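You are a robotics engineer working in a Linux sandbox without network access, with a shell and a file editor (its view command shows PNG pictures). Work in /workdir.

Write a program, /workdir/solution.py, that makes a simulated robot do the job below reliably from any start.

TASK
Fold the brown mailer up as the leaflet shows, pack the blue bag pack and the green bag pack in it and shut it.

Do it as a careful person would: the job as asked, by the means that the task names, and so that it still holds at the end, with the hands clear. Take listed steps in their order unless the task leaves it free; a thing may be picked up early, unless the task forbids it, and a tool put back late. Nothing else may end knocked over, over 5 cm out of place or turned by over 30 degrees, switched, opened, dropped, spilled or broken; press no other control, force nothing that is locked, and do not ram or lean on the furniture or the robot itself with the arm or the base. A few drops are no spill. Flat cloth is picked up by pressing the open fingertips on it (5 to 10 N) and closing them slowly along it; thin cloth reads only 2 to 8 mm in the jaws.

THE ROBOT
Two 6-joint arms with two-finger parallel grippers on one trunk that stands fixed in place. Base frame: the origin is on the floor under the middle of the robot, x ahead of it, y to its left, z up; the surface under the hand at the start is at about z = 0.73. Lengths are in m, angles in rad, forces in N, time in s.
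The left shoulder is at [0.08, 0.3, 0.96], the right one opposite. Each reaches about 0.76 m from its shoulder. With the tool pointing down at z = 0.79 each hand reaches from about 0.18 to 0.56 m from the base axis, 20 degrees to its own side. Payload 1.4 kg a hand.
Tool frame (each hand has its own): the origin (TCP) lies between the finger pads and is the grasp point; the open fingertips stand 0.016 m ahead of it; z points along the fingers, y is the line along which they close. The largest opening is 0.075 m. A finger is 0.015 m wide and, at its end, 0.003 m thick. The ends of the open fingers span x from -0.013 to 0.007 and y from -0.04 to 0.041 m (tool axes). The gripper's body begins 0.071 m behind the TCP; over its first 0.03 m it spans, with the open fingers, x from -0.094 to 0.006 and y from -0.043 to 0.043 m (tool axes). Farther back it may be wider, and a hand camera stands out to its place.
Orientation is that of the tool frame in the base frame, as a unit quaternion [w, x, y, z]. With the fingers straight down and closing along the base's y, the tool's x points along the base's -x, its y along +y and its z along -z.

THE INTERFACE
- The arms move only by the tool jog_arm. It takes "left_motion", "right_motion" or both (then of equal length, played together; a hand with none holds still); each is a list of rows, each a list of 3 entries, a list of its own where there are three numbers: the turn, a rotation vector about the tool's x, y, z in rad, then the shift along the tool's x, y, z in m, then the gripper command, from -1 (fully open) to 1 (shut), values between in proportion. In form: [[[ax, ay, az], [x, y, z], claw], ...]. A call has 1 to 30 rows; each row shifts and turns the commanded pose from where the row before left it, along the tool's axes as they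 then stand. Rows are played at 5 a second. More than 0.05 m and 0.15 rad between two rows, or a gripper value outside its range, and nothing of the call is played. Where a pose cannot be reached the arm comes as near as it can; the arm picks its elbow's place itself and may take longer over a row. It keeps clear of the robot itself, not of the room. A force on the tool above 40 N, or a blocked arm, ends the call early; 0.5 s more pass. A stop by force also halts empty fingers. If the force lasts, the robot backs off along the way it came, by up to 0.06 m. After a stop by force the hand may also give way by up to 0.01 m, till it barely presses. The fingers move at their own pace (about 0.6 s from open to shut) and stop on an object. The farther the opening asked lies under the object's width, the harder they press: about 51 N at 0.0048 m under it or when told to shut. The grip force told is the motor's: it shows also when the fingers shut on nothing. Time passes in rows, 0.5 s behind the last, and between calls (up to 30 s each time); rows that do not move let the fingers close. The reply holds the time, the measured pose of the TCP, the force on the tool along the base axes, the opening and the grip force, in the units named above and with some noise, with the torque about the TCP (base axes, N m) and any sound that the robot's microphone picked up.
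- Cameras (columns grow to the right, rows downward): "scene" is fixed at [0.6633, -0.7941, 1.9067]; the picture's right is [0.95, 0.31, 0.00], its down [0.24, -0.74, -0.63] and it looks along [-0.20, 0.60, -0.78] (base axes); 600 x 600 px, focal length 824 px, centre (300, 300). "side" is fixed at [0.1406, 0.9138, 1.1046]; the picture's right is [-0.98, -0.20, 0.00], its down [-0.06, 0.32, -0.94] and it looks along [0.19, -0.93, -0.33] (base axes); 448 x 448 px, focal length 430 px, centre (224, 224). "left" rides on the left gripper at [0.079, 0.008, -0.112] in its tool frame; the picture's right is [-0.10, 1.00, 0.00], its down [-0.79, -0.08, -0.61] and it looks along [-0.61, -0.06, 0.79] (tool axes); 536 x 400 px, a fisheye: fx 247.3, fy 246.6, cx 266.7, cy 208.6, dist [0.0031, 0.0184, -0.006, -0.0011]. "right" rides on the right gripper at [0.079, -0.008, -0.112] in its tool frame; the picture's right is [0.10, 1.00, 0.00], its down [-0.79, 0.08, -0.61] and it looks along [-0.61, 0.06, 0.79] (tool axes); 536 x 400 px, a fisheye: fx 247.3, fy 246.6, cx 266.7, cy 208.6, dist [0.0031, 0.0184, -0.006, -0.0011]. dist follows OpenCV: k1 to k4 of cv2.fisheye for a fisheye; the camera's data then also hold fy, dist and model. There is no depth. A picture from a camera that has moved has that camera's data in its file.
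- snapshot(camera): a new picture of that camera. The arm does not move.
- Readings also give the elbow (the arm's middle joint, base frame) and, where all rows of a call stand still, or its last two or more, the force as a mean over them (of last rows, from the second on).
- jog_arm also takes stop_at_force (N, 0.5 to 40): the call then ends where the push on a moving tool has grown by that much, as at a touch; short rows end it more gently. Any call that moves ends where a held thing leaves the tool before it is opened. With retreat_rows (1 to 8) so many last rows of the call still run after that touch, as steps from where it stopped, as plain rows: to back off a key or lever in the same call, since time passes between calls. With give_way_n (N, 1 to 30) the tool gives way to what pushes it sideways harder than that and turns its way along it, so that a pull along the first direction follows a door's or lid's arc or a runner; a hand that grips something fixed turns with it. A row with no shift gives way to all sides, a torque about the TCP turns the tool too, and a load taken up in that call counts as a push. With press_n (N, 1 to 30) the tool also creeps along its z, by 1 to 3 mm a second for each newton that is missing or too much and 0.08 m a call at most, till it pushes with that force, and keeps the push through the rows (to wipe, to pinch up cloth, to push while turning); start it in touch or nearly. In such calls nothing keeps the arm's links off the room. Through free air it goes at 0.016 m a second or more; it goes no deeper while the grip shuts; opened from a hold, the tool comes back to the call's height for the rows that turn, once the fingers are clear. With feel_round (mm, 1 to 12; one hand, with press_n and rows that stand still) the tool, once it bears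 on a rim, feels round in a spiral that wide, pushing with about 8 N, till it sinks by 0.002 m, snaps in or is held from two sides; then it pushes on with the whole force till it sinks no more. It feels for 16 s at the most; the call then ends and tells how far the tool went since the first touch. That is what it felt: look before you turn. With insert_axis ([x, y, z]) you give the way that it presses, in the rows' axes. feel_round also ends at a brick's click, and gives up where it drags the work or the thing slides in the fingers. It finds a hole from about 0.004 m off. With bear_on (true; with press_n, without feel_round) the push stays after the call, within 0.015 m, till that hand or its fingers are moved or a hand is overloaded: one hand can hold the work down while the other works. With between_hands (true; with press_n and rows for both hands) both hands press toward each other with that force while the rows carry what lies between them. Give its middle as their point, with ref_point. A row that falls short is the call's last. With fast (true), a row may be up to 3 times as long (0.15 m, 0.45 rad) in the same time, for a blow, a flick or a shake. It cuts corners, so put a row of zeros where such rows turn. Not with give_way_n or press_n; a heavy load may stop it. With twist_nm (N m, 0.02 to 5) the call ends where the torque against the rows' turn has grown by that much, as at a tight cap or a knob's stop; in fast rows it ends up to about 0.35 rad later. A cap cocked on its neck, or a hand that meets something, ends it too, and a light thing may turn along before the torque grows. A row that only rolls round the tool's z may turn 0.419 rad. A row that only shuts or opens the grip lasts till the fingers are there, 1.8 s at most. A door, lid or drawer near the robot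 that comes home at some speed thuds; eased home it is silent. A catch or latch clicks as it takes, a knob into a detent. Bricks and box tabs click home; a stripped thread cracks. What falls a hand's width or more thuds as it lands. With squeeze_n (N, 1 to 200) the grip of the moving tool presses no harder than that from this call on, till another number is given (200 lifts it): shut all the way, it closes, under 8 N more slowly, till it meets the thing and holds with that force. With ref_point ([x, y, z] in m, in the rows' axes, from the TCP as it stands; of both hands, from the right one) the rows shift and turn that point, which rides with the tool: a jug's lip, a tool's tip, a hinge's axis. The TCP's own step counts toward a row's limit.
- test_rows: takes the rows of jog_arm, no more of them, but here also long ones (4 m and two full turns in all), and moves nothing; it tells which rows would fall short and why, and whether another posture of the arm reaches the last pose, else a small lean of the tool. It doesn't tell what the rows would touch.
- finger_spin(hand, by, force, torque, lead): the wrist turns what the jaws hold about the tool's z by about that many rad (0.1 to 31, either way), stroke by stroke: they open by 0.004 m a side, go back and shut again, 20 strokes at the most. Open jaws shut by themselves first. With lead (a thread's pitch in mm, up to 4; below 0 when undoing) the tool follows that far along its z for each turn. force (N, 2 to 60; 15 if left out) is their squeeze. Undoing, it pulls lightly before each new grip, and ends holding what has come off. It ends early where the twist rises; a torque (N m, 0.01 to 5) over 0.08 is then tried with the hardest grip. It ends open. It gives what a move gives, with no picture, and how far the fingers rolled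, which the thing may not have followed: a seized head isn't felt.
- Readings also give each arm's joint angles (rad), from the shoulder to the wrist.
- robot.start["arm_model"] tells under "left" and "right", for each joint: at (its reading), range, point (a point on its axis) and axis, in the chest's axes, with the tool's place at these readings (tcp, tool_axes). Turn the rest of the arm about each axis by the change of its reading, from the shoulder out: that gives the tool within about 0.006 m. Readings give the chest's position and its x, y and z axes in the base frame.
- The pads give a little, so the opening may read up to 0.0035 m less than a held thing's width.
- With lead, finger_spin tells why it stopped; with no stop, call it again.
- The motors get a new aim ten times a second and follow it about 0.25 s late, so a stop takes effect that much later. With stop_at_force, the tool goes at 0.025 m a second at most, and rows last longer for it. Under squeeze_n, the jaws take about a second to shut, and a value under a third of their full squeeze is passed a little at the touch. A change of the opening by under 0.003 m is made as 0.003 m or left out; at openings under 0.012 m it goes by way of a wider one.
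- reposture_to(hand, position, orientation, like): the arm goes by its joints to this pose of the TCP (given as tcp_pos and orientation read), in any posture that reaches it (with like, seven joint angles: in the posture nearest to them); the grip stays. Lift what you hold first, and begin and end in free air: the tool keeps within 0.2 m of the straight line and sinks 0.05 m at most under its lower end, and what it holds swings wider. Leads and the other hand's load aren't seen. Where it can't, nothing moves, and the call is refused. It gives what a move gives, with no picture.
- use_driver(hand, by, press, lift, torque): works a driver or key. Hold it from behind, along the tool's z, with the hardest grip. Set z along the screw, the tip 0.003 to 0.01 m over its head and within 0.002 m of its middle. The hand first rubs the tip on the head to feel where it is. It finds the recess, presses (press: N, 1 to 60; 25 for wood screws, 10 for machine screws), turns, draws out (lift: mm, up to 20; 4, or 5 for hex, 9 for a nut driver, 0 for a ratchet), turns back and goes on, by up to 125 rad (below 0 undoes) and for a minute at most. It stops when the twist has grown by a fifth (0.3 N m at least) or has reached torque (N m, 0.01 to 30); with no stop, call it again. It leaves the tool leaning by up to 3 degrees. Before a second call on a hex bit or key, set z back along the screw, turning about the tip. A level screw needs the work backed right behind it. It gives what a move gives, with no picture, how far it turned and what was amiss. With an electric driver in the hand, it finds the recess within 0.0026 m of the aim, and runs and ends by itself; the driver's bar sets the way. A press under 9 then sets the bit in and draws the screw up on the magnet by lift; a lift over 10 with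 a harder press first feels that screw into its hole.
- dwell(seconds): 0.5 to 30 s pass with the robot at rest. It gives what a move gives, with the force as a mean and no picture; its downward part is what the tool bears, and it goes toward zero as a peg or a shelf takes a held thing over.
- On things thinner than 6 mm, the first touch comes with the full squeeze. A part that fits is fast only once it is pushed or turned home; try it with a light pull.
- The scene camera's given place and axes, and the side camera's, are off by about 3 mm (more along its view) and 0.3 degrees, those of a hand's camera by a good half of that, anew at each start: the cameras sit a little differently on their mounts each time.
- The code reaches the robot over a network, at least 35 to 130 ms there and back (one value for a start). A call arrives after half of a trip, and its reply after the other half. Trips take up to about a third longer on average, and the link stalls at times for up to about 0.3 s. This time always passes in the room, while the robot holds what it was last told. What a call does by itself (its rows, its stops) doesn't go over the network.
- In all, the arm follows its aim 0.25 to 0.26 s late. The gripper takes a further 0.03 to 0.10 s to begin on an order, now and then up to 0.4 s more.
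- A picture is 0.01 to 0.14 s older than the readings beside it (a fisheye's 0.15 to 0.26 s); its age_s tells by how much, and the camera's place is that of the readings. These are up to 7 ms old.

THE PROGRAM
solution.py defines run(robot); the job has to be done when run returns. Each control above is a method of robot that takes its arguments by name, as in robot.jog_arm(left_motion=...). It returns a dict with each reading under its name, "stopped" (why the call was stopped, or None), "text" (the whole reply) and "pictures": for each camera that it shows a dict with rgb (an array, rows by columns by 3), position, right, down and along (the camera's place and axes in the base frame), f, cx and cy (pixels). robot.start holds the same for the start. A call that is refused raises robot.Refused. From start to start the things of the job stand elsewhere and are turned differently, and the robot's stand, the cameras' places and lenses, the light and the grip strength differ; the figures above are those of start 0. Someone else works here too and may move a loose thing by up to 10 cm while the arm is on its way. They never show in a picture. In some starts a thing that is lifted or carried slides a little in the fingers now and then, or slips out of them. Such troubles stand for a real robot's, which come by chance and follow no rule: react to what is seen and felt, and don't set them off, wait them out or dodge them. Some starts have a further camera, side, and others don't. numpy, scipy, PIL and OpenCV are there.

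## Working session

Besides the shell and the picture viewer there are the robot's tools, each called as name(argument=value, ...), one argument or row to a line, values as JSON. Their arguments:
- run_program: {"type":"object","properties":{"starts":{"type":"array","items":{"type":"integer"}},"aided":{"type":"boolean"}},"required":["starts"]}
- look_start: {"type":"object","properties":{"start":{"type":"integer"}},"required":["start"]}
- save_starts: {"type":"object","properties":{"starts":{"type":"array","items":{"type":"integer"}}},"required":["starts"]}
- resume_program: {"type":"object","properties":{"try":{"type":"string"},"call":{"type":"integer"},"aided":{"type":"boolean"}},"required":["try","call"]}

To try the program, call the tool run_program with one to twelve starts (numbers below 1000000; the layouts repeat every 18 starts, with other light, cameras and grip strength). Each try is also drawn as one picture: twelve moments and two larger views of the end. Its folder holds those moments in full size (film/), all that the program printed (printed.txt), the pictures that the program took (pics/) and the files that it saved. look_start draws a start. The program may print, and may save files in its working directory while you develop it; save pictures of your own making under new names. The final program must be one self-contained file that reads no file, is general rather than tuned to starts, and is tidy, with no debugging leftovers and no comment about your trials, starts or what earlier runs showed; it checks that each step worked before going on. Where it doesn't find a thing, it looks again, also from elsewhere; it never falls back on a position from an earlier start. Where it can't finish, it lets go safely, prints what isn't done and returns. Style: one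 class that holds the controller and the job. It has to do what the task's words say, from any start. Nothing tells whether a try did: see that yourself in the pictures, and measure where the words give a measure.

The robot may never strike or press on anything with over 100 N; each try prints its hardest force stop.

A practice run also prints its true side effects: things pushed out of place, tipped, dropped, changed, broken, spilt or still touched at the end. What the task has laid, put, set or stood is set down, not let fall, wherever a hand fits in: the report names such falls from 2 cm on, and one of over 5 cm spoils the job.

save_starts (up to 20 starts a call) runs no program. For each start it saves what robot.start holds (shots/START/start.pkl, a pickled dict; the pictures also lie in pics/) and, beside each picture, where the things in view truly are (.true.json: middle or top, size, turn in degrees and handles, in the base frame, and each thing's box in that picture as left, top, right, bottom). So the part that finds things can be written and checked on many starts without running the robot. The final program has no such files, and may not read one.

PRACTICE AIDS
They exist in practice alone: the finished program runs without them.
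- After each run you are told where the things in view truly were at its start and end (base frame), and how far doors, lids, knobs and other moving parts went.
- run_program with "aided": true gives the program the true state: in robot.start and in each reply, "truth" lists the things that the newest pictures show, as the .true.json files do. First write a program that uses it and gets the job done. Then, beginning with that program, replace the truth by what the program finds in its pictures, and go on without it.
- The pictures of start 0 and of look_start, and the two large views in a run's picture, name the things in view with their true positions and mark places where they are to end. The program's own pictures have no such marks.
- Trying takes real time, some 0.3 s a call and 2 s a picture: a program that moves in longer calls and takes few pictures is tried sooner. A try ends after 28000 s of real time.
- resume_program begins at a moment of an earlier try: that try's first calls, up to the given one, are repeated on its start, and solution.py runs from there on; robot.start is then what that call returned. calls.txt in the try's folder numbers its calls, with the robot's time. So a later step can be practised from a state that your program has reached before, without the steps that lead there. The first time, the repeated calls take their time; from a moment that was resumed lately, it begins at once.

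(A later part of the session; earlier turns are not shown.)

```bash
cd /workdir && sed -n 195,383p solution.py
```

```text
class Trouble(Exception):
    """A step did not go as planned."""


class MailerJob:
    def __init__(self, robot):
        self.robot = robot
        self.reading = robot.start
        self.links, self.command, self.width, self.target, self.aim = {}, {}, {}, {}, {}
        self.heading, self.load, self.error, self.sightings = {}, {}, {}, {}
        for hand, name in NAME.items():
            self.links[hand] = self.measure_links(robot.start['arm_model'][name])
            self.error[hand] = ERROR_MEAN.copy()
            self.sightings[hand] = []
            self.width[hand] = 75.0
            self.rest_here(hand)
        self.clicks, self.packs, self.adrift = 0, {}, set()
        self.place, self.held_place = np.zeros(3), np.zeros(3)
        self.angle, self.loose = dict.fromkeys(PANELS, 0.0), ()
        self.mirror, self.holder, self.attempt = 1, None, 0
        self.depth = self.limit = None

    # ------------------------------------------------------------------ kinematics

    def measure_links(self, model):
        chest = np.array([0, 0, 0.96])
        axes = np.array(model['axis'])[JOINTS]
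        u, _, v = np.linalg.svd(np.array(model['tool_axes']).T)
        links = dict(at=np.array(model['at'])[JOINTS], range=np.array(model['range'])[JOINTS],
                     points=np.array(model['point'])[JOINTS] + chest,
                     axes=axes / np.linalg.norm(axes, axis=1)[:, None],
                     tcp=np.array(model['tcp']) + chest, tool=u @ v)
        posture = np.array([0, 0.5, 1.5, 1.0, np.pi / 2, 0])
        p, R, points, axes = self.chain(links, posture)
        along = np.linalg.lstsq(np.c_[axes[4], -axes[5]], points[5] - points[4], rcond=None)[0][0]
        wrist = points[4] + axes[4] * along
        plane = np.r_[points[1:4], [wrist]] @ [1, 0, 1j] - points[0, 0]
        links.update(posture=posture, wrist=R.T @ (wrist - p), shoulder=plane[0], bones=np.diff(plane),
                     pitch=np.arctan2(R[0, 2], -R[2, 2]),
                     signs=np.sign([axes[0, 2], *-axes[1:4, 1], axes[4, 0], -axes[5, 2]]))
        return links

    @staticmethod
    def chain(links, q):
        """The tool's nominal pose, and a point on each joint's axis with its direction."""
        R, t, points, axes = np.eye(3), np.zeros(3), [], []
        for point, axis, turn in zip(links['points'], links['axes'], q - links['at']):
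            points.append(R @ point + t)
            axes.append(R @ axis)
            step = rot(axis * turn)
            R, t = R @ step, t + R @ (point - step @ point)
        return R @ links['tcp'] + t, R @ links['tool'], np.array(points), np.array(axes)

    @staticmethod
    def unchain(links, p, R):
        """Joint angles for a nominal pose, elbow up; too far a pose overstretches the elbow."""
        wrist = p + R @ links['wrist']
        out = wrist[:2] - links['points'][0, :2]
        azimuth = np.arctan2(out[1], out[0])
        M = rot([0, 0, -azimuth]) @ R
        roll, pitch = np.arcsin(np.clip(M[1, 2], -1, 1)), np.arctan2(M[0, 2], -M[2, 2])
        twist = attitude(0, roll / DEG).T @ rot([0, pitch, 0]) @ M
        pitch -= links['pitch']
        upper, fore, offset = links['bones']
        span = complex(np.hypot(*out), wrist[2]) - links['shoulder'] - offset * np.exp(1j * pitch)
        a, b = abs(upper), abs(fore)
        cosine = max((abs(span) ** 2 - a * a - b * b) / (2 * a * b), -1)
        elbow = np.arccos(cosine) if cosine < 1 else -np.sqrt(2 * cosine - 2)
        lift = np.angle(span) + np.arctan2(b * np.sin(elbow), a + b * np.cos(elbow))
        first, second = lift - np.angle(upper), lift - elbow - np.angle(fore)
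        turns = [azimuth, first, second - first, pitch - second, roll, np.arctan2(twist[1, 0], twist[0, 0])]
        return links['posture'] + links['signs'] * turns

    def true_pose(self, hand, angles, error=None):
        e = self.error[hand] if error is None else error
        links = self.links[hand]
        p, R = self.chain(links, angles + e[:6] + e[24:] * (angles - MID_POSTURE))[:2]
        tilt, root = rot(e[9:12]), links['points'][0]
        return tilt @ (p - root) + root + e[6:9], tilt @ R

    def angles_for(self, hand, p, R):
        e, links = self.error[hand], self.links[hand]
        tilt, root = rot(e[9:12]), links['points'][0]
        q = self.unchain(links, tilt.T @ (p - root - e[6:9]) + root, tilt.T @ R)
        return (q - e[:6] + e[24:] * MID_POSTURE) / (1 + e[24:])

    def slack(self, hand, angles):
        """How far the nearest joint is from its end stop."""
        low, high = self.links[hand]['range'].T
        return min((angles - low).min(), (high - angles).min())

    def balls(self, hand, angles, width):
        """Spheres (x, y, z above the table, radius; mm) that cover the hand and the arm."""
        p, R, points, axes = self.chain(self.links[hand], angles)
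        finger = np.array([(0, 1, 12, 6), (-5, 2, 3, 11), (-10, 3, -8, 16), (-18, 5, -22, 23),
                           (-45, 7, -35, 21), (-15, 9, -47, 22), (-78, 9, -46, 21)]) + [0, width / 2, 0, 0]
        half = np.vstack([finger, [(-18, 22, -72, 26), (-70, 22, -72, 26)]])
        tool = np.vstack([half, half * [1, -1, 1, 1], [(-44, 0, z, 31) for z in (-110, -145, -180)],
                          [(20, 0, -120, 10), (50, 0, -120, 10), (83, 8 * hand, -119, 18)]])
        wrist = R @ [-44, 0, -167]
        shoulder, elbow, pitch, roll = (points[1:5] - p) * 1000
        motor = (roll - wrist) / np.linalg.norm(roll - wrist)
        crook = pitch + rot(0.24 * axes[2]) @ (elbow - pitch)
        limbs = [(wrist + 35 * motor, wrist + 72 * motor, 2, 38), (pitch, wrist + 45 * motor, 2, 40),
                 (crook, pitch, 7, 38), (shoulder, elbow, 7, 42)]
        balls = np.vstack([np.c_[tool[:, :3] @ R.T, tool[:, 3]]] +
                          [np.c_[np.linspace(a, b, count), [radius] * count] for a, b, count, radius in limbs])
        p_true, R_true = self.true_pose(hand, angles)
        balls[:, :3] = balls[:, :3] @ R @ R_true.T + (p_true - [0, 0, TABLE]) * 1000
        return balls

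    def posture(self, hand, leg):
        return self.angles_for(hand, leg['p'] - leg['R'] @ leg['by'], leg['R'])

    def ease(self, hand, leg):
        """How comfortably the arm reaches a leg's end, clear of its stand: above 0.2 is good."""
        angles = self.posture(hand, leg)
        x, y, z, radius = self.balls(hand, angles, leg['width'] or 0)[:-7].T
        stand = np.linalg.norm(np.clip([x - 166, np.abs(y) - 430, np.abs(z - 90) - 35], 0, None), axis=0) - radius
        return min(self.slack(hand, angles), angles[2] - 0.25, stand.min() / 100)

    def read_joints(self, hand):
        return np.array(self.reading[NAME[hand] + '_joint angles'])[JOINTS]

    def read_pose(self, hand):
        return (np.array(self.reading[NAME[hand] + '_tcp_pos']),
                quaternion_matrix(self.reading[NAME[hand] + '_orientation']))

    def read_width(self, hand):
        return self.reading[NAME[hand] + '_grip_width'] * 1000

    def sensed_pose(self, hand, q=None, lag=None, error=None):
        """Where the tool truly is, from the motors' angles and the way they are pulled."""
        if q is None:
            q = self.read_joints(hand)
            lag = self.target[hand] - q
        e = self.error[hand] if error is None else error
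        return self.true_pose(hand, q - e[18:24] * np.tanh(lag / (0.6 * FRICTION)), e)

    # ---------------------------------------------------------------------- motion

    def rest_here(self, hand):
        """The robot has taken the measured pose as its command."""
        self.command[hand] = self.read_pose(hand)
        self.target[hand] = self.read_joints(hand)
        self.aim[hand] = self.read_joints(hand)
        self.heading[hand] = np.zeros(6)
        self.load[hand] = np.zeros(6)

    def frame(self, place=None, mirror=None):
        """Axes and origin of the mailer's frame; mirrored work has its Y reversed."""
        x, y, turn = self.place if place is None else place
        return spin(turn) * [1, mirror or self.mirror, 1], np.array([x / 1000, y / 1000, TABLE])

    def leg(self, point, turn, width=None, by=fingertip(), push=(0, 0, 0), at=None,
            pace=20, rows=None, place=None, mirror=None):
        """One straight move of the tool point `by` to `point`, pushing with `push` through `at`."""
        axes, origin = self.frame(place, mirror)
        flip = np.array([1, mirror or self.mirror, 1])
        R = axes @ (attitude(*turn) if len(np.shape(turn)) == 1 else turn) * flip
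        by = by * flip / 1000
        p = axes @ point / 1000 + origin
        force = axes @ push
        lever = R @ by + (0 if at is None else axes @ np.subtract(at, point) / 1000)
        return dict(p=p, R=R, width=width, by=by, load=np.r_[force, np.cross(lever, force)],
                    pace=pace / 1000, rows=rows)

    def route(self, hand, legs):
        """Joint angles, opening and load for each row along the legs."""
        angles, width, load = self.aim[hand], self.width[hand], self.load[hand]
        steps = []
        for leg in legs:
            p0, R0 = self.true_pose(hand, angles)
            by, turn = leg['by'], rotvec(R0.T @ leg['R'])
            shift = leg['p'] - p0 - R0 @ by
            width = width if leg['width'] is None else leg['width']
            first, last = angles, self.posture(hand, leg)
            rows = leg['rows'] or int(max(np.linalg.norm(shift) / leg['pace'],
                                          np.abs(last - first).max() / (5 * leg['pace']))) + 1
            for t in np.arange(1, rows + 1) / rows:
                if leg.get('swing'):
                    angles = first + (last - first) * t
                else:
                    R = R0 @ rot(turn * t)
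                    angles = self.angles_for(hand, p0 + R0 @ by + shift * t - R @ by, R)
                steps.append((angles, width, load + (leg['load'] - load) * t))
            load = leg['load']
        return steps
```

```bash
cd /workdir && sed -n 693,975p solution.py
```

```text
        return max(({name: angle} for angle in (angles[name], *range(0, most + 4, 8))), key=score)

    def search_pack(self, name, view, near=None, top=17, half=27.5):
        """A pack's place and how well it matches: a coloured band between two white ends."""
        if near is None:
            step, grid, turns = 4, plan_grid(4, 80, 850, 680, top - 4), range(0, 180, 6)
        else:
            step, turns = 1.5, near[2] + np.arange(-20, 21, 2)
            grid = plan_grid(step, -130, 130, 130, top) + [*near[:2], 0]
        strength = self.plan_view(view, grid, view.tint) @ PACK_TINT[name]
        least = max(0.035, 0.55 * np.percentile(np.nan_to_num(strength), 98))
        colour = np.nan_to_num(np.clip((strength - least) / 0.015, -1, 1))
        white = np.nan_to_num(np.clip(self.plan_view(view, grid, np.log(view.light)) / 0.3, -1, 1))
        x, y, _ = np.abs(np.moveaxis(plan_grid(step, -72, 73, 72), -1, 0))
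        band, ring, ends = (x < 38) & (y < half), (x < 46) & (y < half + 7.5), (x > 40) & (x < 56) & (y < half - 1.5)
        return self.search(grid, [(colour, band * 2.0 - ring), (white, ends * 0.7)], turns)

    def fit_camera(self, view, reaches):
        """The view as it must have been taken for the mailer to lie at its known place."""
        def scene(x):
            turn, moved = rot(x[3:] * DEG), SimpleNamespace(**vars(view))
            moved.origin, moved.axes = view.origin + x[:3], turn @ view.axes
            return [moved], self.place, self.angle

        x, share, count = self.fit_outline(scene, np.array([15, 15, 10, 4, 4, 4.0]), reaches)
        return scene(x)[0][0], share, count

    def look(self, unknown=()):
        """Measure where the mailer is and how its loose panels stand.

        `unknown` names further panels, each with the fold up to which it may have come."""
        loose = list(dict.fromkeys([*unknown, *self.loose]))

        def fits(place):
            angles = dict(self.angle)
            rough = self.fit_place(views, place, angles, (14, 10, 7))[0]
            for name in unknown:
                angles.update(self.search_fold(views, rough, angles, name, unknown[name]))
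            starts = [{**angles, name: angles[name] + change} for name in loose[:2] for change in (-7, 7)]
            return [self.fit_place(views, place, start, (14, 10, 7, 5, 3, 2, 2), loose) for start in [angles] + starts]

        hands = [hand for hand in NAME if hand != self.holder]
        for ahead in (310, 400, 250):
            self.park(*hands, ahead=ahead)
            views = [self.picture(camera) for camera in ['scene'] + [NAME[hand] for hand in hands]]
            found = fits(self.place)
            if max(fit[2] for fit in found) < 0.75:
                found += fits(self.search_near(views))
            best = max(fit[2] for fit in found)
            place, angles, share, count = next(fit for fit in found if fit[2] > best - 0.03)
            if share > 0.42 and count > 60:
                self.place, self.angle = place, angles
                return
        raise Trouble('the mailer is not seen')

    # ---------------------------------------------------------------------- survey

    def find_room(self, views):
        """How far ahead the leaflet stands, from the brown drawings on it; sets the working depth."""
        grid = plan_grid(4, self.place[0], 1000, 400)
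        on_blank = flat_shape((grid - [*self.place[:2], 0]) @ spin(self.place[2]), 25)
        brown = cv2.erode(np.uint8(self.card_map(views, grid) > 0.5), np.ones((3, 3))) & ~on_blank
        rows = np.flatnonzero(np.cumsum(brown.sum(1)) > 12)
        self.limit = grid[rows[0], 0, 0] - 20 if len(rows) else self.blank_middle()[0] + 260
        self.depth = float(np.interp(self.limit, (640, 690, 800, 840), (400, 435, 435, 465)))

    def blank_middle(self):
        return self.place[:2] + spin(self.place[2])[:2] @ BLANK_MIDDLE

    def find_blank(self):
        """Set the flat blank's place from new pictures; while an arm hides it, swing that arm elsewhere and look again."""
        views = [self.picture('scene')]
        hand = LEFT if views[0].origin[1] > 0 else RIGHT
        poses = [self.free((x, hand * y, 230), (hand * heel,))
                 for x, y, heel in ((180, 110, -62), (300, 250, 0), (180, 510, 65))]
        while True:
            place, _, share, count = self.fit_place(views, self.search_flat(views), self.angle, (8, 5, 3, 2, 2))
            if share > 0.6 and count > 125:
                break
            if not poses:
                raise Trouble('the flat mailer is not found')
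            self.go({hand: poses.pop(0)}, rest=3)
            views.append(self.picture('scene'))
        if len(views) > 1:
            self.park(hand)
        self.place = place
        return views

    def calibrate(self, hand, turns):
        """Learn an arm's errors from pictures of the blank, taken with the hand in several attitudes."""
        x, y = self.blank_middle()
        x, y = np.clip(x - 20, 340, self.limit - 190), y + hand * 30
        azimuth = np.arctan2(y - hand * 300, x - 80) / DEG

        def pose(heel, roll, pitch):
            legs = [self.free(np.array([x, y, 100]) - back * spin(azimuth)[:, 0],
                              (azimuth + hand * heel * share, hand * roll * share, pitch), 75)
                    for share in (1, 0.8, 0.6, 0.4) for back in (0, 40, 80, 120, 160)]
            return next((leg for leg in legs if self.ease(hand, leg) > 0.15), legs[-1])

        self.sightings[hand] = []
        for turn in turns + [None]:
            self.go({hand: pose(*turn) if turn else self.aside(hand)}, rest=4)
            view = self.picture(NAME[hand])
            seen, share, count = self.fit_camera(view, (24, 17, 12, 8, 5, 3, 2, 2)[2 * (len(self.sightings[hand]) > 1):])
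            if share > 0.6 and count > 60:
                self.sightings[hand].append((view.arm, seen.origin, seen.axes))
                self.refit_arm(hand)
        return len(self.sightings[hand]) > 0.75 * len(turns)

    def refit_arm(self, hand):
        """Fit the arm's errors to its sightings; straight ahead of its shoulder it reads nearly true."""
        ahead = np.array([0.4, hand * 0.3, 0.85])
        q = self.unchain(self.links[hand], ahead, DOWN)

        def misses(error):
            parts = [(error - ERROR_MEAN) / ERROR_SPREAD, (self.true_pose(hand, q, error)[0] - ahead) / 0.004]
            for arm, origin, axes in self.sightings[hand]:
                p, R = self.camera_pose(*arm, error)
                parts += [(p - origin) / 0.7, rotvec(R @ axes.T) / (0.2 * DEG)]
            return np.concatenate(parts)

        for _ in range(2):
            miss, slope = jacobian(misses, self.error[hand], ERROR_SPREAD)
            self.error[hand] = self.error[hand] - ERROR_SPREAD * np.linalg.lstsq(slope, miss, rcond=None)[0]

    def calibrate_arms(self, turns):
        """Calibrate both arms against the scene camera; repeat it if the blank was moved meanwhile."""
        for _ in range(3):
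            before = self.place
            good = [self.calibrate(hand, turns) for hand in NAME]
            self.find_blank()
            if all(good) and np.abs(self.place - before).max() < 2:
                return
        raise Trouble('the hand cameras do not agree with the scene camera')

    def survey(self):
        self.park(LEFT, RIGHT)
        self.find_room(self.find_blank())
        self.calibrate_arms(SURVEY_TURNS[:3])

    def drag_blank(self, goal):
        """Press the blank with both hands and slide it toward `goal`."""
        grid = plan_grid(10, -110, 270, 210).reshape(-1, 3)
        grid = grid[flat_shape(grid, -22)]
        places = np.linspace(self.place, goal, 13)
        halfway = grid @ spin(places[6, 2]).T + [*places[6, :2], 0]
        middle = halfway.mean(0)
        hover, stroke = {}, {}
        for hand in NAME:
            point = grid[np.argmin(np.hypot(1.5 * (halfway[:, 0] - self.depth - 10),
                                            halfway[:, 1] - middle[1] - hand * 170))]
            path = [spin(place[2]) @ point + [*place[:2], 3] for place in places]
            turn, press = (-hand * 65, 0, -25), np.array([0, 0, -8.0])
            hover[hand] = self.free(path[0] + [0, 0, 40], turn, 0)
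            stroke[hand] = ([self.spot(path[0], turn, rows=5), self.spot(path[0], turn, push=press, rows=3)] +
                            [self.spot(b, turn, push=press + 4.5 * (b - a) / (np.linalg.norm(b - a) + 0.3), rows=1)
                             for a, b in zip(path, path[1:])] +
                            [self.spot(path[-1], turn, push=press, rows=2), self.spot(path[-1], turn, rows=2),
                             self.spot(path[-1] + [0, 0, 40], turn, rows=3), self.aside(hand)])
        self.go(hover)
        self.go(stroke)

    def align_blank(self):
        """Bring the blank before the robot, its lid ahead and to one side."""
        self.park(LEFT, RIGHT)
        self.find_blank()
        side = LEFT if wrap(self.place[2]) > 0 else RIGHT
        goal = np.array([self.depth, -side * 40, side * 62])
        outline = self.rims(np.zeros(3), self.angle)[0]
        for _ in range(16):
            turn = wrap(goal[2] - self.place[2])
            if abs(turn) < 5 and np.abs(goal - self.place)[:2].max() < 18:
                self.mirror = side
                return
            heading = self.place[2] + np.clip(turn, -35, 35)
            shift = goal[:2] + spin(goal[2])[:2] @ BLANK_MIDDLE - self.blank_middle()
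            x, y = self.blank_middle() + np.clip(shift, -70, 70) - spin(heading)[:2] @ BLANK_MIDDLE
            x = min(x, max(self.limit, self.depth + 225) - (outline @ spin(heading)[0]).max())
            self.drag_blank((x, y, heading))
            self.find_blank()
        raise Trouble('the mailer cannot be brought before the robot')

    # ----------------------------------------------------------------------- packs

    def find_pack(self, name, hand):
        """Search the table for a pack, first on one hand's side, and return its place."""
        views, height = [], 200 + self.angle['back'] / 2
        for side, x, y in ((hand, 420, 350), (hand, 290, 400), (hand, 450, 170), (-hand, 420, 350), (-hand, 290, 400)):
            self.go({side: self.free((x, side * y, height), (0, 0, -8), 75), -side: self.aside(-side)}, rest=3)
            for camera in (NAME[side], 'scene'):
                views.append(self.picture(camera))
                place, score = self.search_pack(name, views[-1])
                if score > 0.62:
                    return place
        place, score = max((self.search_pack(name, view, top=45, half=12) for view in views), key=lambda found: found[1])
        if score > 0.5:
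            self.topple_pack(place)
        raise Trouble(f'the {name} pack is not found lying flat')

    def topple_pack(self, place):
        """Lay a pack that stands on its edge flat again, toward the middle of the table."""
        hand, top, across = LEFT if place[1] > 0 else RIGHT, np.r_[place[:2], 40], spin(place[2])[:, 1]
        across *= np.sign(across[:2] @ ((self.depth, hand * 300) - place[:2]))
        turn = self.pack_grasp(hand, place)[1]
        self.go({hand: self.free(top - 40 * across + [0, 0, 50], turn, 0), -hand: self.aside(-hand)})
        self.go({hand: [self.spot(top - 40 * across, turn), self.spot(top + 25 * across, turn, pace=6),
                        self.spot(top + 25 * across + [0, 0, 50], turn)]})

    def pack_grasp(self, hand, place):
        """How easily the jaws lie across a pack, and the best attitude for it."""
        return max((min(0.25, *(self.ease(hand, self.spot((*place[:2], z), (heel, 0, pitch), 75)) for z in (4, 70))) -
                    abs(pitch + 20) / 300, (wrap(heel), 0, pitch))
                   for heel in (place[2], place[2] + 180) for pitch in (-30, -20, -5, 10))

    def grip_pack(self, name, hand, place):
        """Come down on a pack, looking at it on the way, and close the jaws on it.

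        Returns the grip's place and attitude, and how far toward the hand's heel the pack's middle lies."""
        def sight(height, **more):
            point = np.r_[place[:2], height]
            self.go({hand: dict(self.spot(point, turn, 75), **more)}, rest=4)
            seen, score = self.search_pack(name, self.picture(NAME[hand]), place)
            return seen, score, point - self.where(hand)[0]

        for _ in range(6):
            ease, turn = self.pack_grasp(hand, place)
            if ease < 0.08:
                self.shove_pack(hand, place)
                place = self.find_pack(name, hand)
                continue
            seen, score, _ = sight(70, swing=True, pace=0.035)
            if score < 0.58 or np.hypot(*(seen - place)[:2]) > 20:
                place = seen if score >= 0.58 else self.find_pack(name, hand)
                continue
            place, turn = seen, (turn[0] + wrap(2 * (seen[2] - turn[0])) / 2, *turn[1:])
            seen, score, miss = sight(32, pace=0.01)
            point = np.r_[place[:2] + np.clip(miss[:2], -12, 12), 0]
            if score > 0.4 and np.hypot(*(seen - place)[:2]) < 12:
                self.go({hand: self.spot(point + [0, 0, 5], turn, pace=6)}, rest=2)
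                if self.where(hand)[0][2] < 12:
                    self.go({hand: self.spot(point + [0, 0, 5], turn, 0, rows=7)}, squeeze_n=10)
                    if 50 < self.read_width(hand) < 60:
                        return point, turn, (seen - self.where(hand)[0])[:2] @ spin(turn[0])[:2, 0]
            self.go({hand: [self.spot(*self.where(hand), 75, rows=4), self.spot(point + [0, 0, 70], turn)]}, squeeze_n=200)
        raise Trouble(f'the {name} pack cannot be gripped')

    def shove_pack(self, hand, place):
        """Slide a pack that lies too near or too far for a grip toward an easy place, with the fingertips on it."""
        top, way = np.r_[place[:2], 17], np.r_[(400, hand * 330) - place[:2], 0]
        way /= np.linalg.norm(way)
        heel = np.arctan2(place[1] - hand * 300, place[0] - 80) / DEG
        turn = max(((heel + swerve, 0, pitch) for swerve in (0, -70, 70) for pitch in (-40, -10, 15)),
                   key=lambda turn: min(self.ease(hand, self.spot(top + [0, 0, z], turn, 0)) for z in (0, 40)))
        self.go({hand: self.free(top + [0, 0, 40], turn, 0)})
        self.go({hand: [self.spot(top, turn, pace=7), self.spot(top, turn, push=(0, 0, -5), rows=3),
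                        self.spot(top + 70 * way, turn, push=2 * way - [0, 0, 5], pace=10),
                        self.spot(top + 70 * way + [0, 0, 60], turn)]})

    def move_pack_aside(self, name, hand):
        """Lay a pack well to the side, where the folding does not reach it and a hand takes it easily."""
        place = self.find_pack(name, hand)
        hand = LEFT if place[1] > 0 else RIGHT
        goal = np.array([self.depth - 25, hand * 470, 0])
        if any(np.hypot(*(goal - other)[:2]) < 130 for other in self.packs.values()):
            goal += [120, -hand * 40, 0]
        for _ in range(4):
            if abs(place[1]) > 400 and place[0] < goal[0] + 60 and self.pack_grasp(hand, place)[0] > 0.2:
                self.packs[name] = place
                return
            point, turn, _ = self.grip_pack(name, hand, place)
            final = (0, 0, turn[2])
            self.go({hand: [self.spot(point + [0, 0, 15], turn), self.spot(goal + [0, 0, 15], final),
                            self.spot(goal + [0, 0, 4], final, pace=7)]}, rest=1)
            self.go({hand: [self.spot(goal + [0, 0, 4], final, 75, rows=4), self.spot(goal + [0, 0, 70], final)]},
                    rest=3, squeeze_n=200)
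            place, score = self.search_pack(name, self.picture(NAME[hand]), goal * [1, 1, 0])
            if score < 0.58:
                place = self.find_pack(name, hand)
        raise Trouble(f'the {name} pack cannot be moved aside')

    # -------------------------------------------------------- front and back walls
```

```bash
cd /workdir; cat build.py; cat dev.py | head -150
```

```text
import glob
open('/workdir/job.py','w').write(''.join(open(f).read() for f in sorted(glob.glob('/workdir/src/*.py'))))
"""dev harness: truth, marks, logs"""
import numpy as np,pickle,re
from job import *
np.set_printoptions(precision=1,suppress=True,linewidth=200)
def key(n):
    w=n.split()[2:]
    s={'left':1,'right':-1}.get(w[0])
    if s: return ({'front ear':'front ear','back ear':'back ear','outer wall':'outer','wall top':'top','inner wall':'inner','lid wing':'wing'}[' '.join(w[1:])],s)
    return w[0]
def short(k): return k if isinstance(k,str) else 'LR'[k[1]<0]+''.join(w[0] for w in k[0].split())
class Spy:
    def __init__(s,robot,job): s.r=robot;s.j=job;s.start=robot.start;s.Refused=robot.Refused
    def __getattr__(s,name):
        def f(**k):
            r=getattr(s.r,name)(**k);j=s.j
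            j.n+=1;j.note(r)
            e=dict(kind=name,n=j.n,r={a:b for a,b in r.items() if a not in('pictures','truth')},truth=dict(j.truth),target=dict(j.target),error=dict(j.error),place=j.place.copy(),angle=dict(j.angle),st={a:(b.copy() if isinstance(b,(dict,set)) else b) for a,b in j.__dict__.items() if a not in('robot','log','reading','sounds')})
            if name=='snapshot': e.update(c=k['camera'],cam=r['pictures'][k['camera']],r={a:b for a,b in j.reading.items() if a not in('pictures','truth')},kind='snap')
            j.log.append(e)
            if r.get('stopped') or any('out of reach' in a for a in r): j.say(f"STOP {j.n} {r['stopped']} {[(a,r[a]) for a in r if 'out of reach' in a]}")
            for a in r:
                if 'sound' in a or 'hear' in a: j.say(f'SOUND {j.n} {r[a]}')
            return r
        return f
class Dev(MailerJob):
    DRY=False
    def __init__(s,robot,resume=None):
        s.n=0;s.truth={};s.log=[]
        if resume:
            if isinstance(resume[1],int):
                e=[e for e in pickle.load(open(f'/workdir/runs/{resume[0]}/log.pkl','rb'))['log'] if e['n']==resume[1]][0];st=dict(e['st'],reading=e['r'],sounds=[])
                if e['kind']=='snap':
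                    e=[e for e in pickle.load(open(f'/workdir/runs/{resume[0]}/log.pkl','rb'))['log'] if e['n']==resume[1]+1][0];st.update(place=e['st']['place'],angle=e['st']['angle'])
            else: st=pickle.load(open(f'/workdir/runs/{resume[0]}/state_{resume[1]}.pkl','rb'))
            if 'cmd' in st:
                robot.start['arm_model']=st['model'];MailerJob.__init__(s,robot)
                for h,n in NAME.items():
                    s.command[h]=st['cmd'][n];s.width[h]=(1-st['grip'][n])*37.5;s.error[h]=st['par'][n];s.target[h]=st['qc'][n];s.aim[h]=st['aim'][n];s.heading[h]=st['dir'][n];s.sightings[h]=st['obs'][n]
                s.n=st['n'];s.truth=st['truth']
            else: s.adrift=set();s.clicks=0;s.__dict__.update(st)
            if not s.DRY and 'left_tcp_pos' in robot.start: s.reading=robot.start
        else: MailerJob.__init__(s,robot)
        s.robot=Spy(robot,s);s.note(robot.start)
    def note(s,r):
        t=r.get('truth')
        if t:
            for x in (t['things'] if isinstance(t,dict) else t): s.truth[x['name']]=dict(x,n=s.n)
    def tplace(s):
        m=s.truth['brown mailer'];return np.array([m['centre'][0]*1000,m['centre'][1]*1000,wrap(m['yaw']+90)])
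    def tangles(s): return {key(n):t['now'] for n,t in s.truth.items() if 'now' in t}
    def cheat(s,*cams):
        for c in cams: s.robot.snapshot(camera=c)
        s.place=s.tplace();s.angle.update(s.tangles())
    def trace(s,tag,*hands):
        o=f'[{s.n}] {tag}'
        for h in hands: o+=f" {NAME[h][0]}{s.frame()[0].T@(s.where(h)[0]-[*s.place[:2],0])} F{s.frame()[0].T@s.reading[NAME[h]+'_wrist_force']} w{s.read_width(h):.1f}"
        if 'brown mailer' in s.truth:
            m=s.truth['brown mailer'];o+=f" | {s.tplace().round().astype(int)} z{m['centre'][2]*1000-731.5:.0f} t{m['tilt']} "+' '.join(f"{short(key(n))}={t['now']:.0f}"+('' if t['n']==s.n else '?') for n,t in sorted(s.truth.items()) if 'now' in t and abs(t['now'])>1.9 and not re.search(s.HIDE,n))
        s.say(o,tag)
    def view(s,*a,**k): pass
    def withdraw(s):
        import sys
        s.say(f'[{s.n}] WITHDRAW {sys.exc_info()[1]}');MailerJob.withdraw(s)
    QUIET=();HIDE='xx'
    def report(s,tag,*a):
        if tag=='look':
            pl,an,sh,c,un=a;o=f'[{s.n}] look {pl} {sh:.2f} {c} '
            T=s.tangles() if 'brown mailer' in s.truth else None
            if T is not None: o+=f"err {(pl-s.tplace()+180)%360-180} t{s.truth['brown mailer']['tilt']} "
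            o+=' '.join(f'{short(k)}={v:.0f}'+(f"({T.get(k,0):.0f})" if T is not None else '') for k,v in an.items() if k in tuple(un)+s.loose or T is not None and abs(T.get(k,0)-v)>10)
            return s.say(o,tag)
        o=f'[{s.n}] {tag} '+' '.join(f'{x:.2f}' if isinstance(x,(float,np.floating)) else str(x) for x in a)
        if tag=='blank' and 'brown mailer' in s.truth: o+=f' err {(a[0]-s.tplace()+180)%360-180}'
        if tag in('pack','near','laid','inside') and a[0]+' bag pack' in s.truth:
            t=s.truth[a[0]+' bag pack'];o+=f" err {(a[1]-[t['centre'][0]*1000,t['centre'][1]*1000,t['yaw']]+90)%180-90}"
        s.say(o,tag)
    def say(s,o,tag=''):
        open('full.txt','a').write(o+'\n')
        if not(s.QUIET is True or tag in s.QUIET): print(o)
    def snap(s,*cams):
        for c in cams: s.robot.snapshot(camera=c)
    def mark(s,name):
        st={k:v for k,v in s.__dict__.items() if k not in('robot','log')};st['reading']={k:v for k,v in s.reading.items() if k!='pictures'}
        pickle.dump(st,open(f'state_{name}.pkl','wb'));s.say(f"MARK {name} {s.n} t={s.reading.get('time_s')}",'mark')
    def save(s): pickle.dump(dict(log=s.log,links=s.links,truth=s.truth),open('log.pkl','wb'))
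    def route(s,hand,legs):
        st=MailerJob.route(s,hand,legs)
        if st and not s.DRY:
            q=min((x[0] for x in st),key=lambda q:s.slack(hand,q))
            if s.slack(hand,q)<.01:
                import sys;f=sys._getframe(1);names=[]
                while f: names.append(f.f_code.co_name);f=f.f_back
                s.say(f'TIGHT {s.n} {NAME[hand]} {s.slack(hand,q):.2f} {np.array2string(q,precision=2)} {[n for n in names if n not in("go","<dictcomp>")][:2]}')
        return st
    def out_of_reach(s,routes):
        for h,st in routes.items():
            for i,x in enumerate(st):
                if s.slack(h,x[0])<-.05: (print if s.DRY else s.say)(f'REACH {s.n} {NAME[h]} {i} {len(st)} {np.array2string(x[0],precision=2)}');break
        if not s.DRY: raise Trouble('reach')
def main(f,resume=None):
    def run(robot):
        d=Dev(robot,resume)
        try: f(d)
        except Trouble as e: print('TROUBLE',e);d.trace('end',1,-1)
        finally: d.save()
    return run
```

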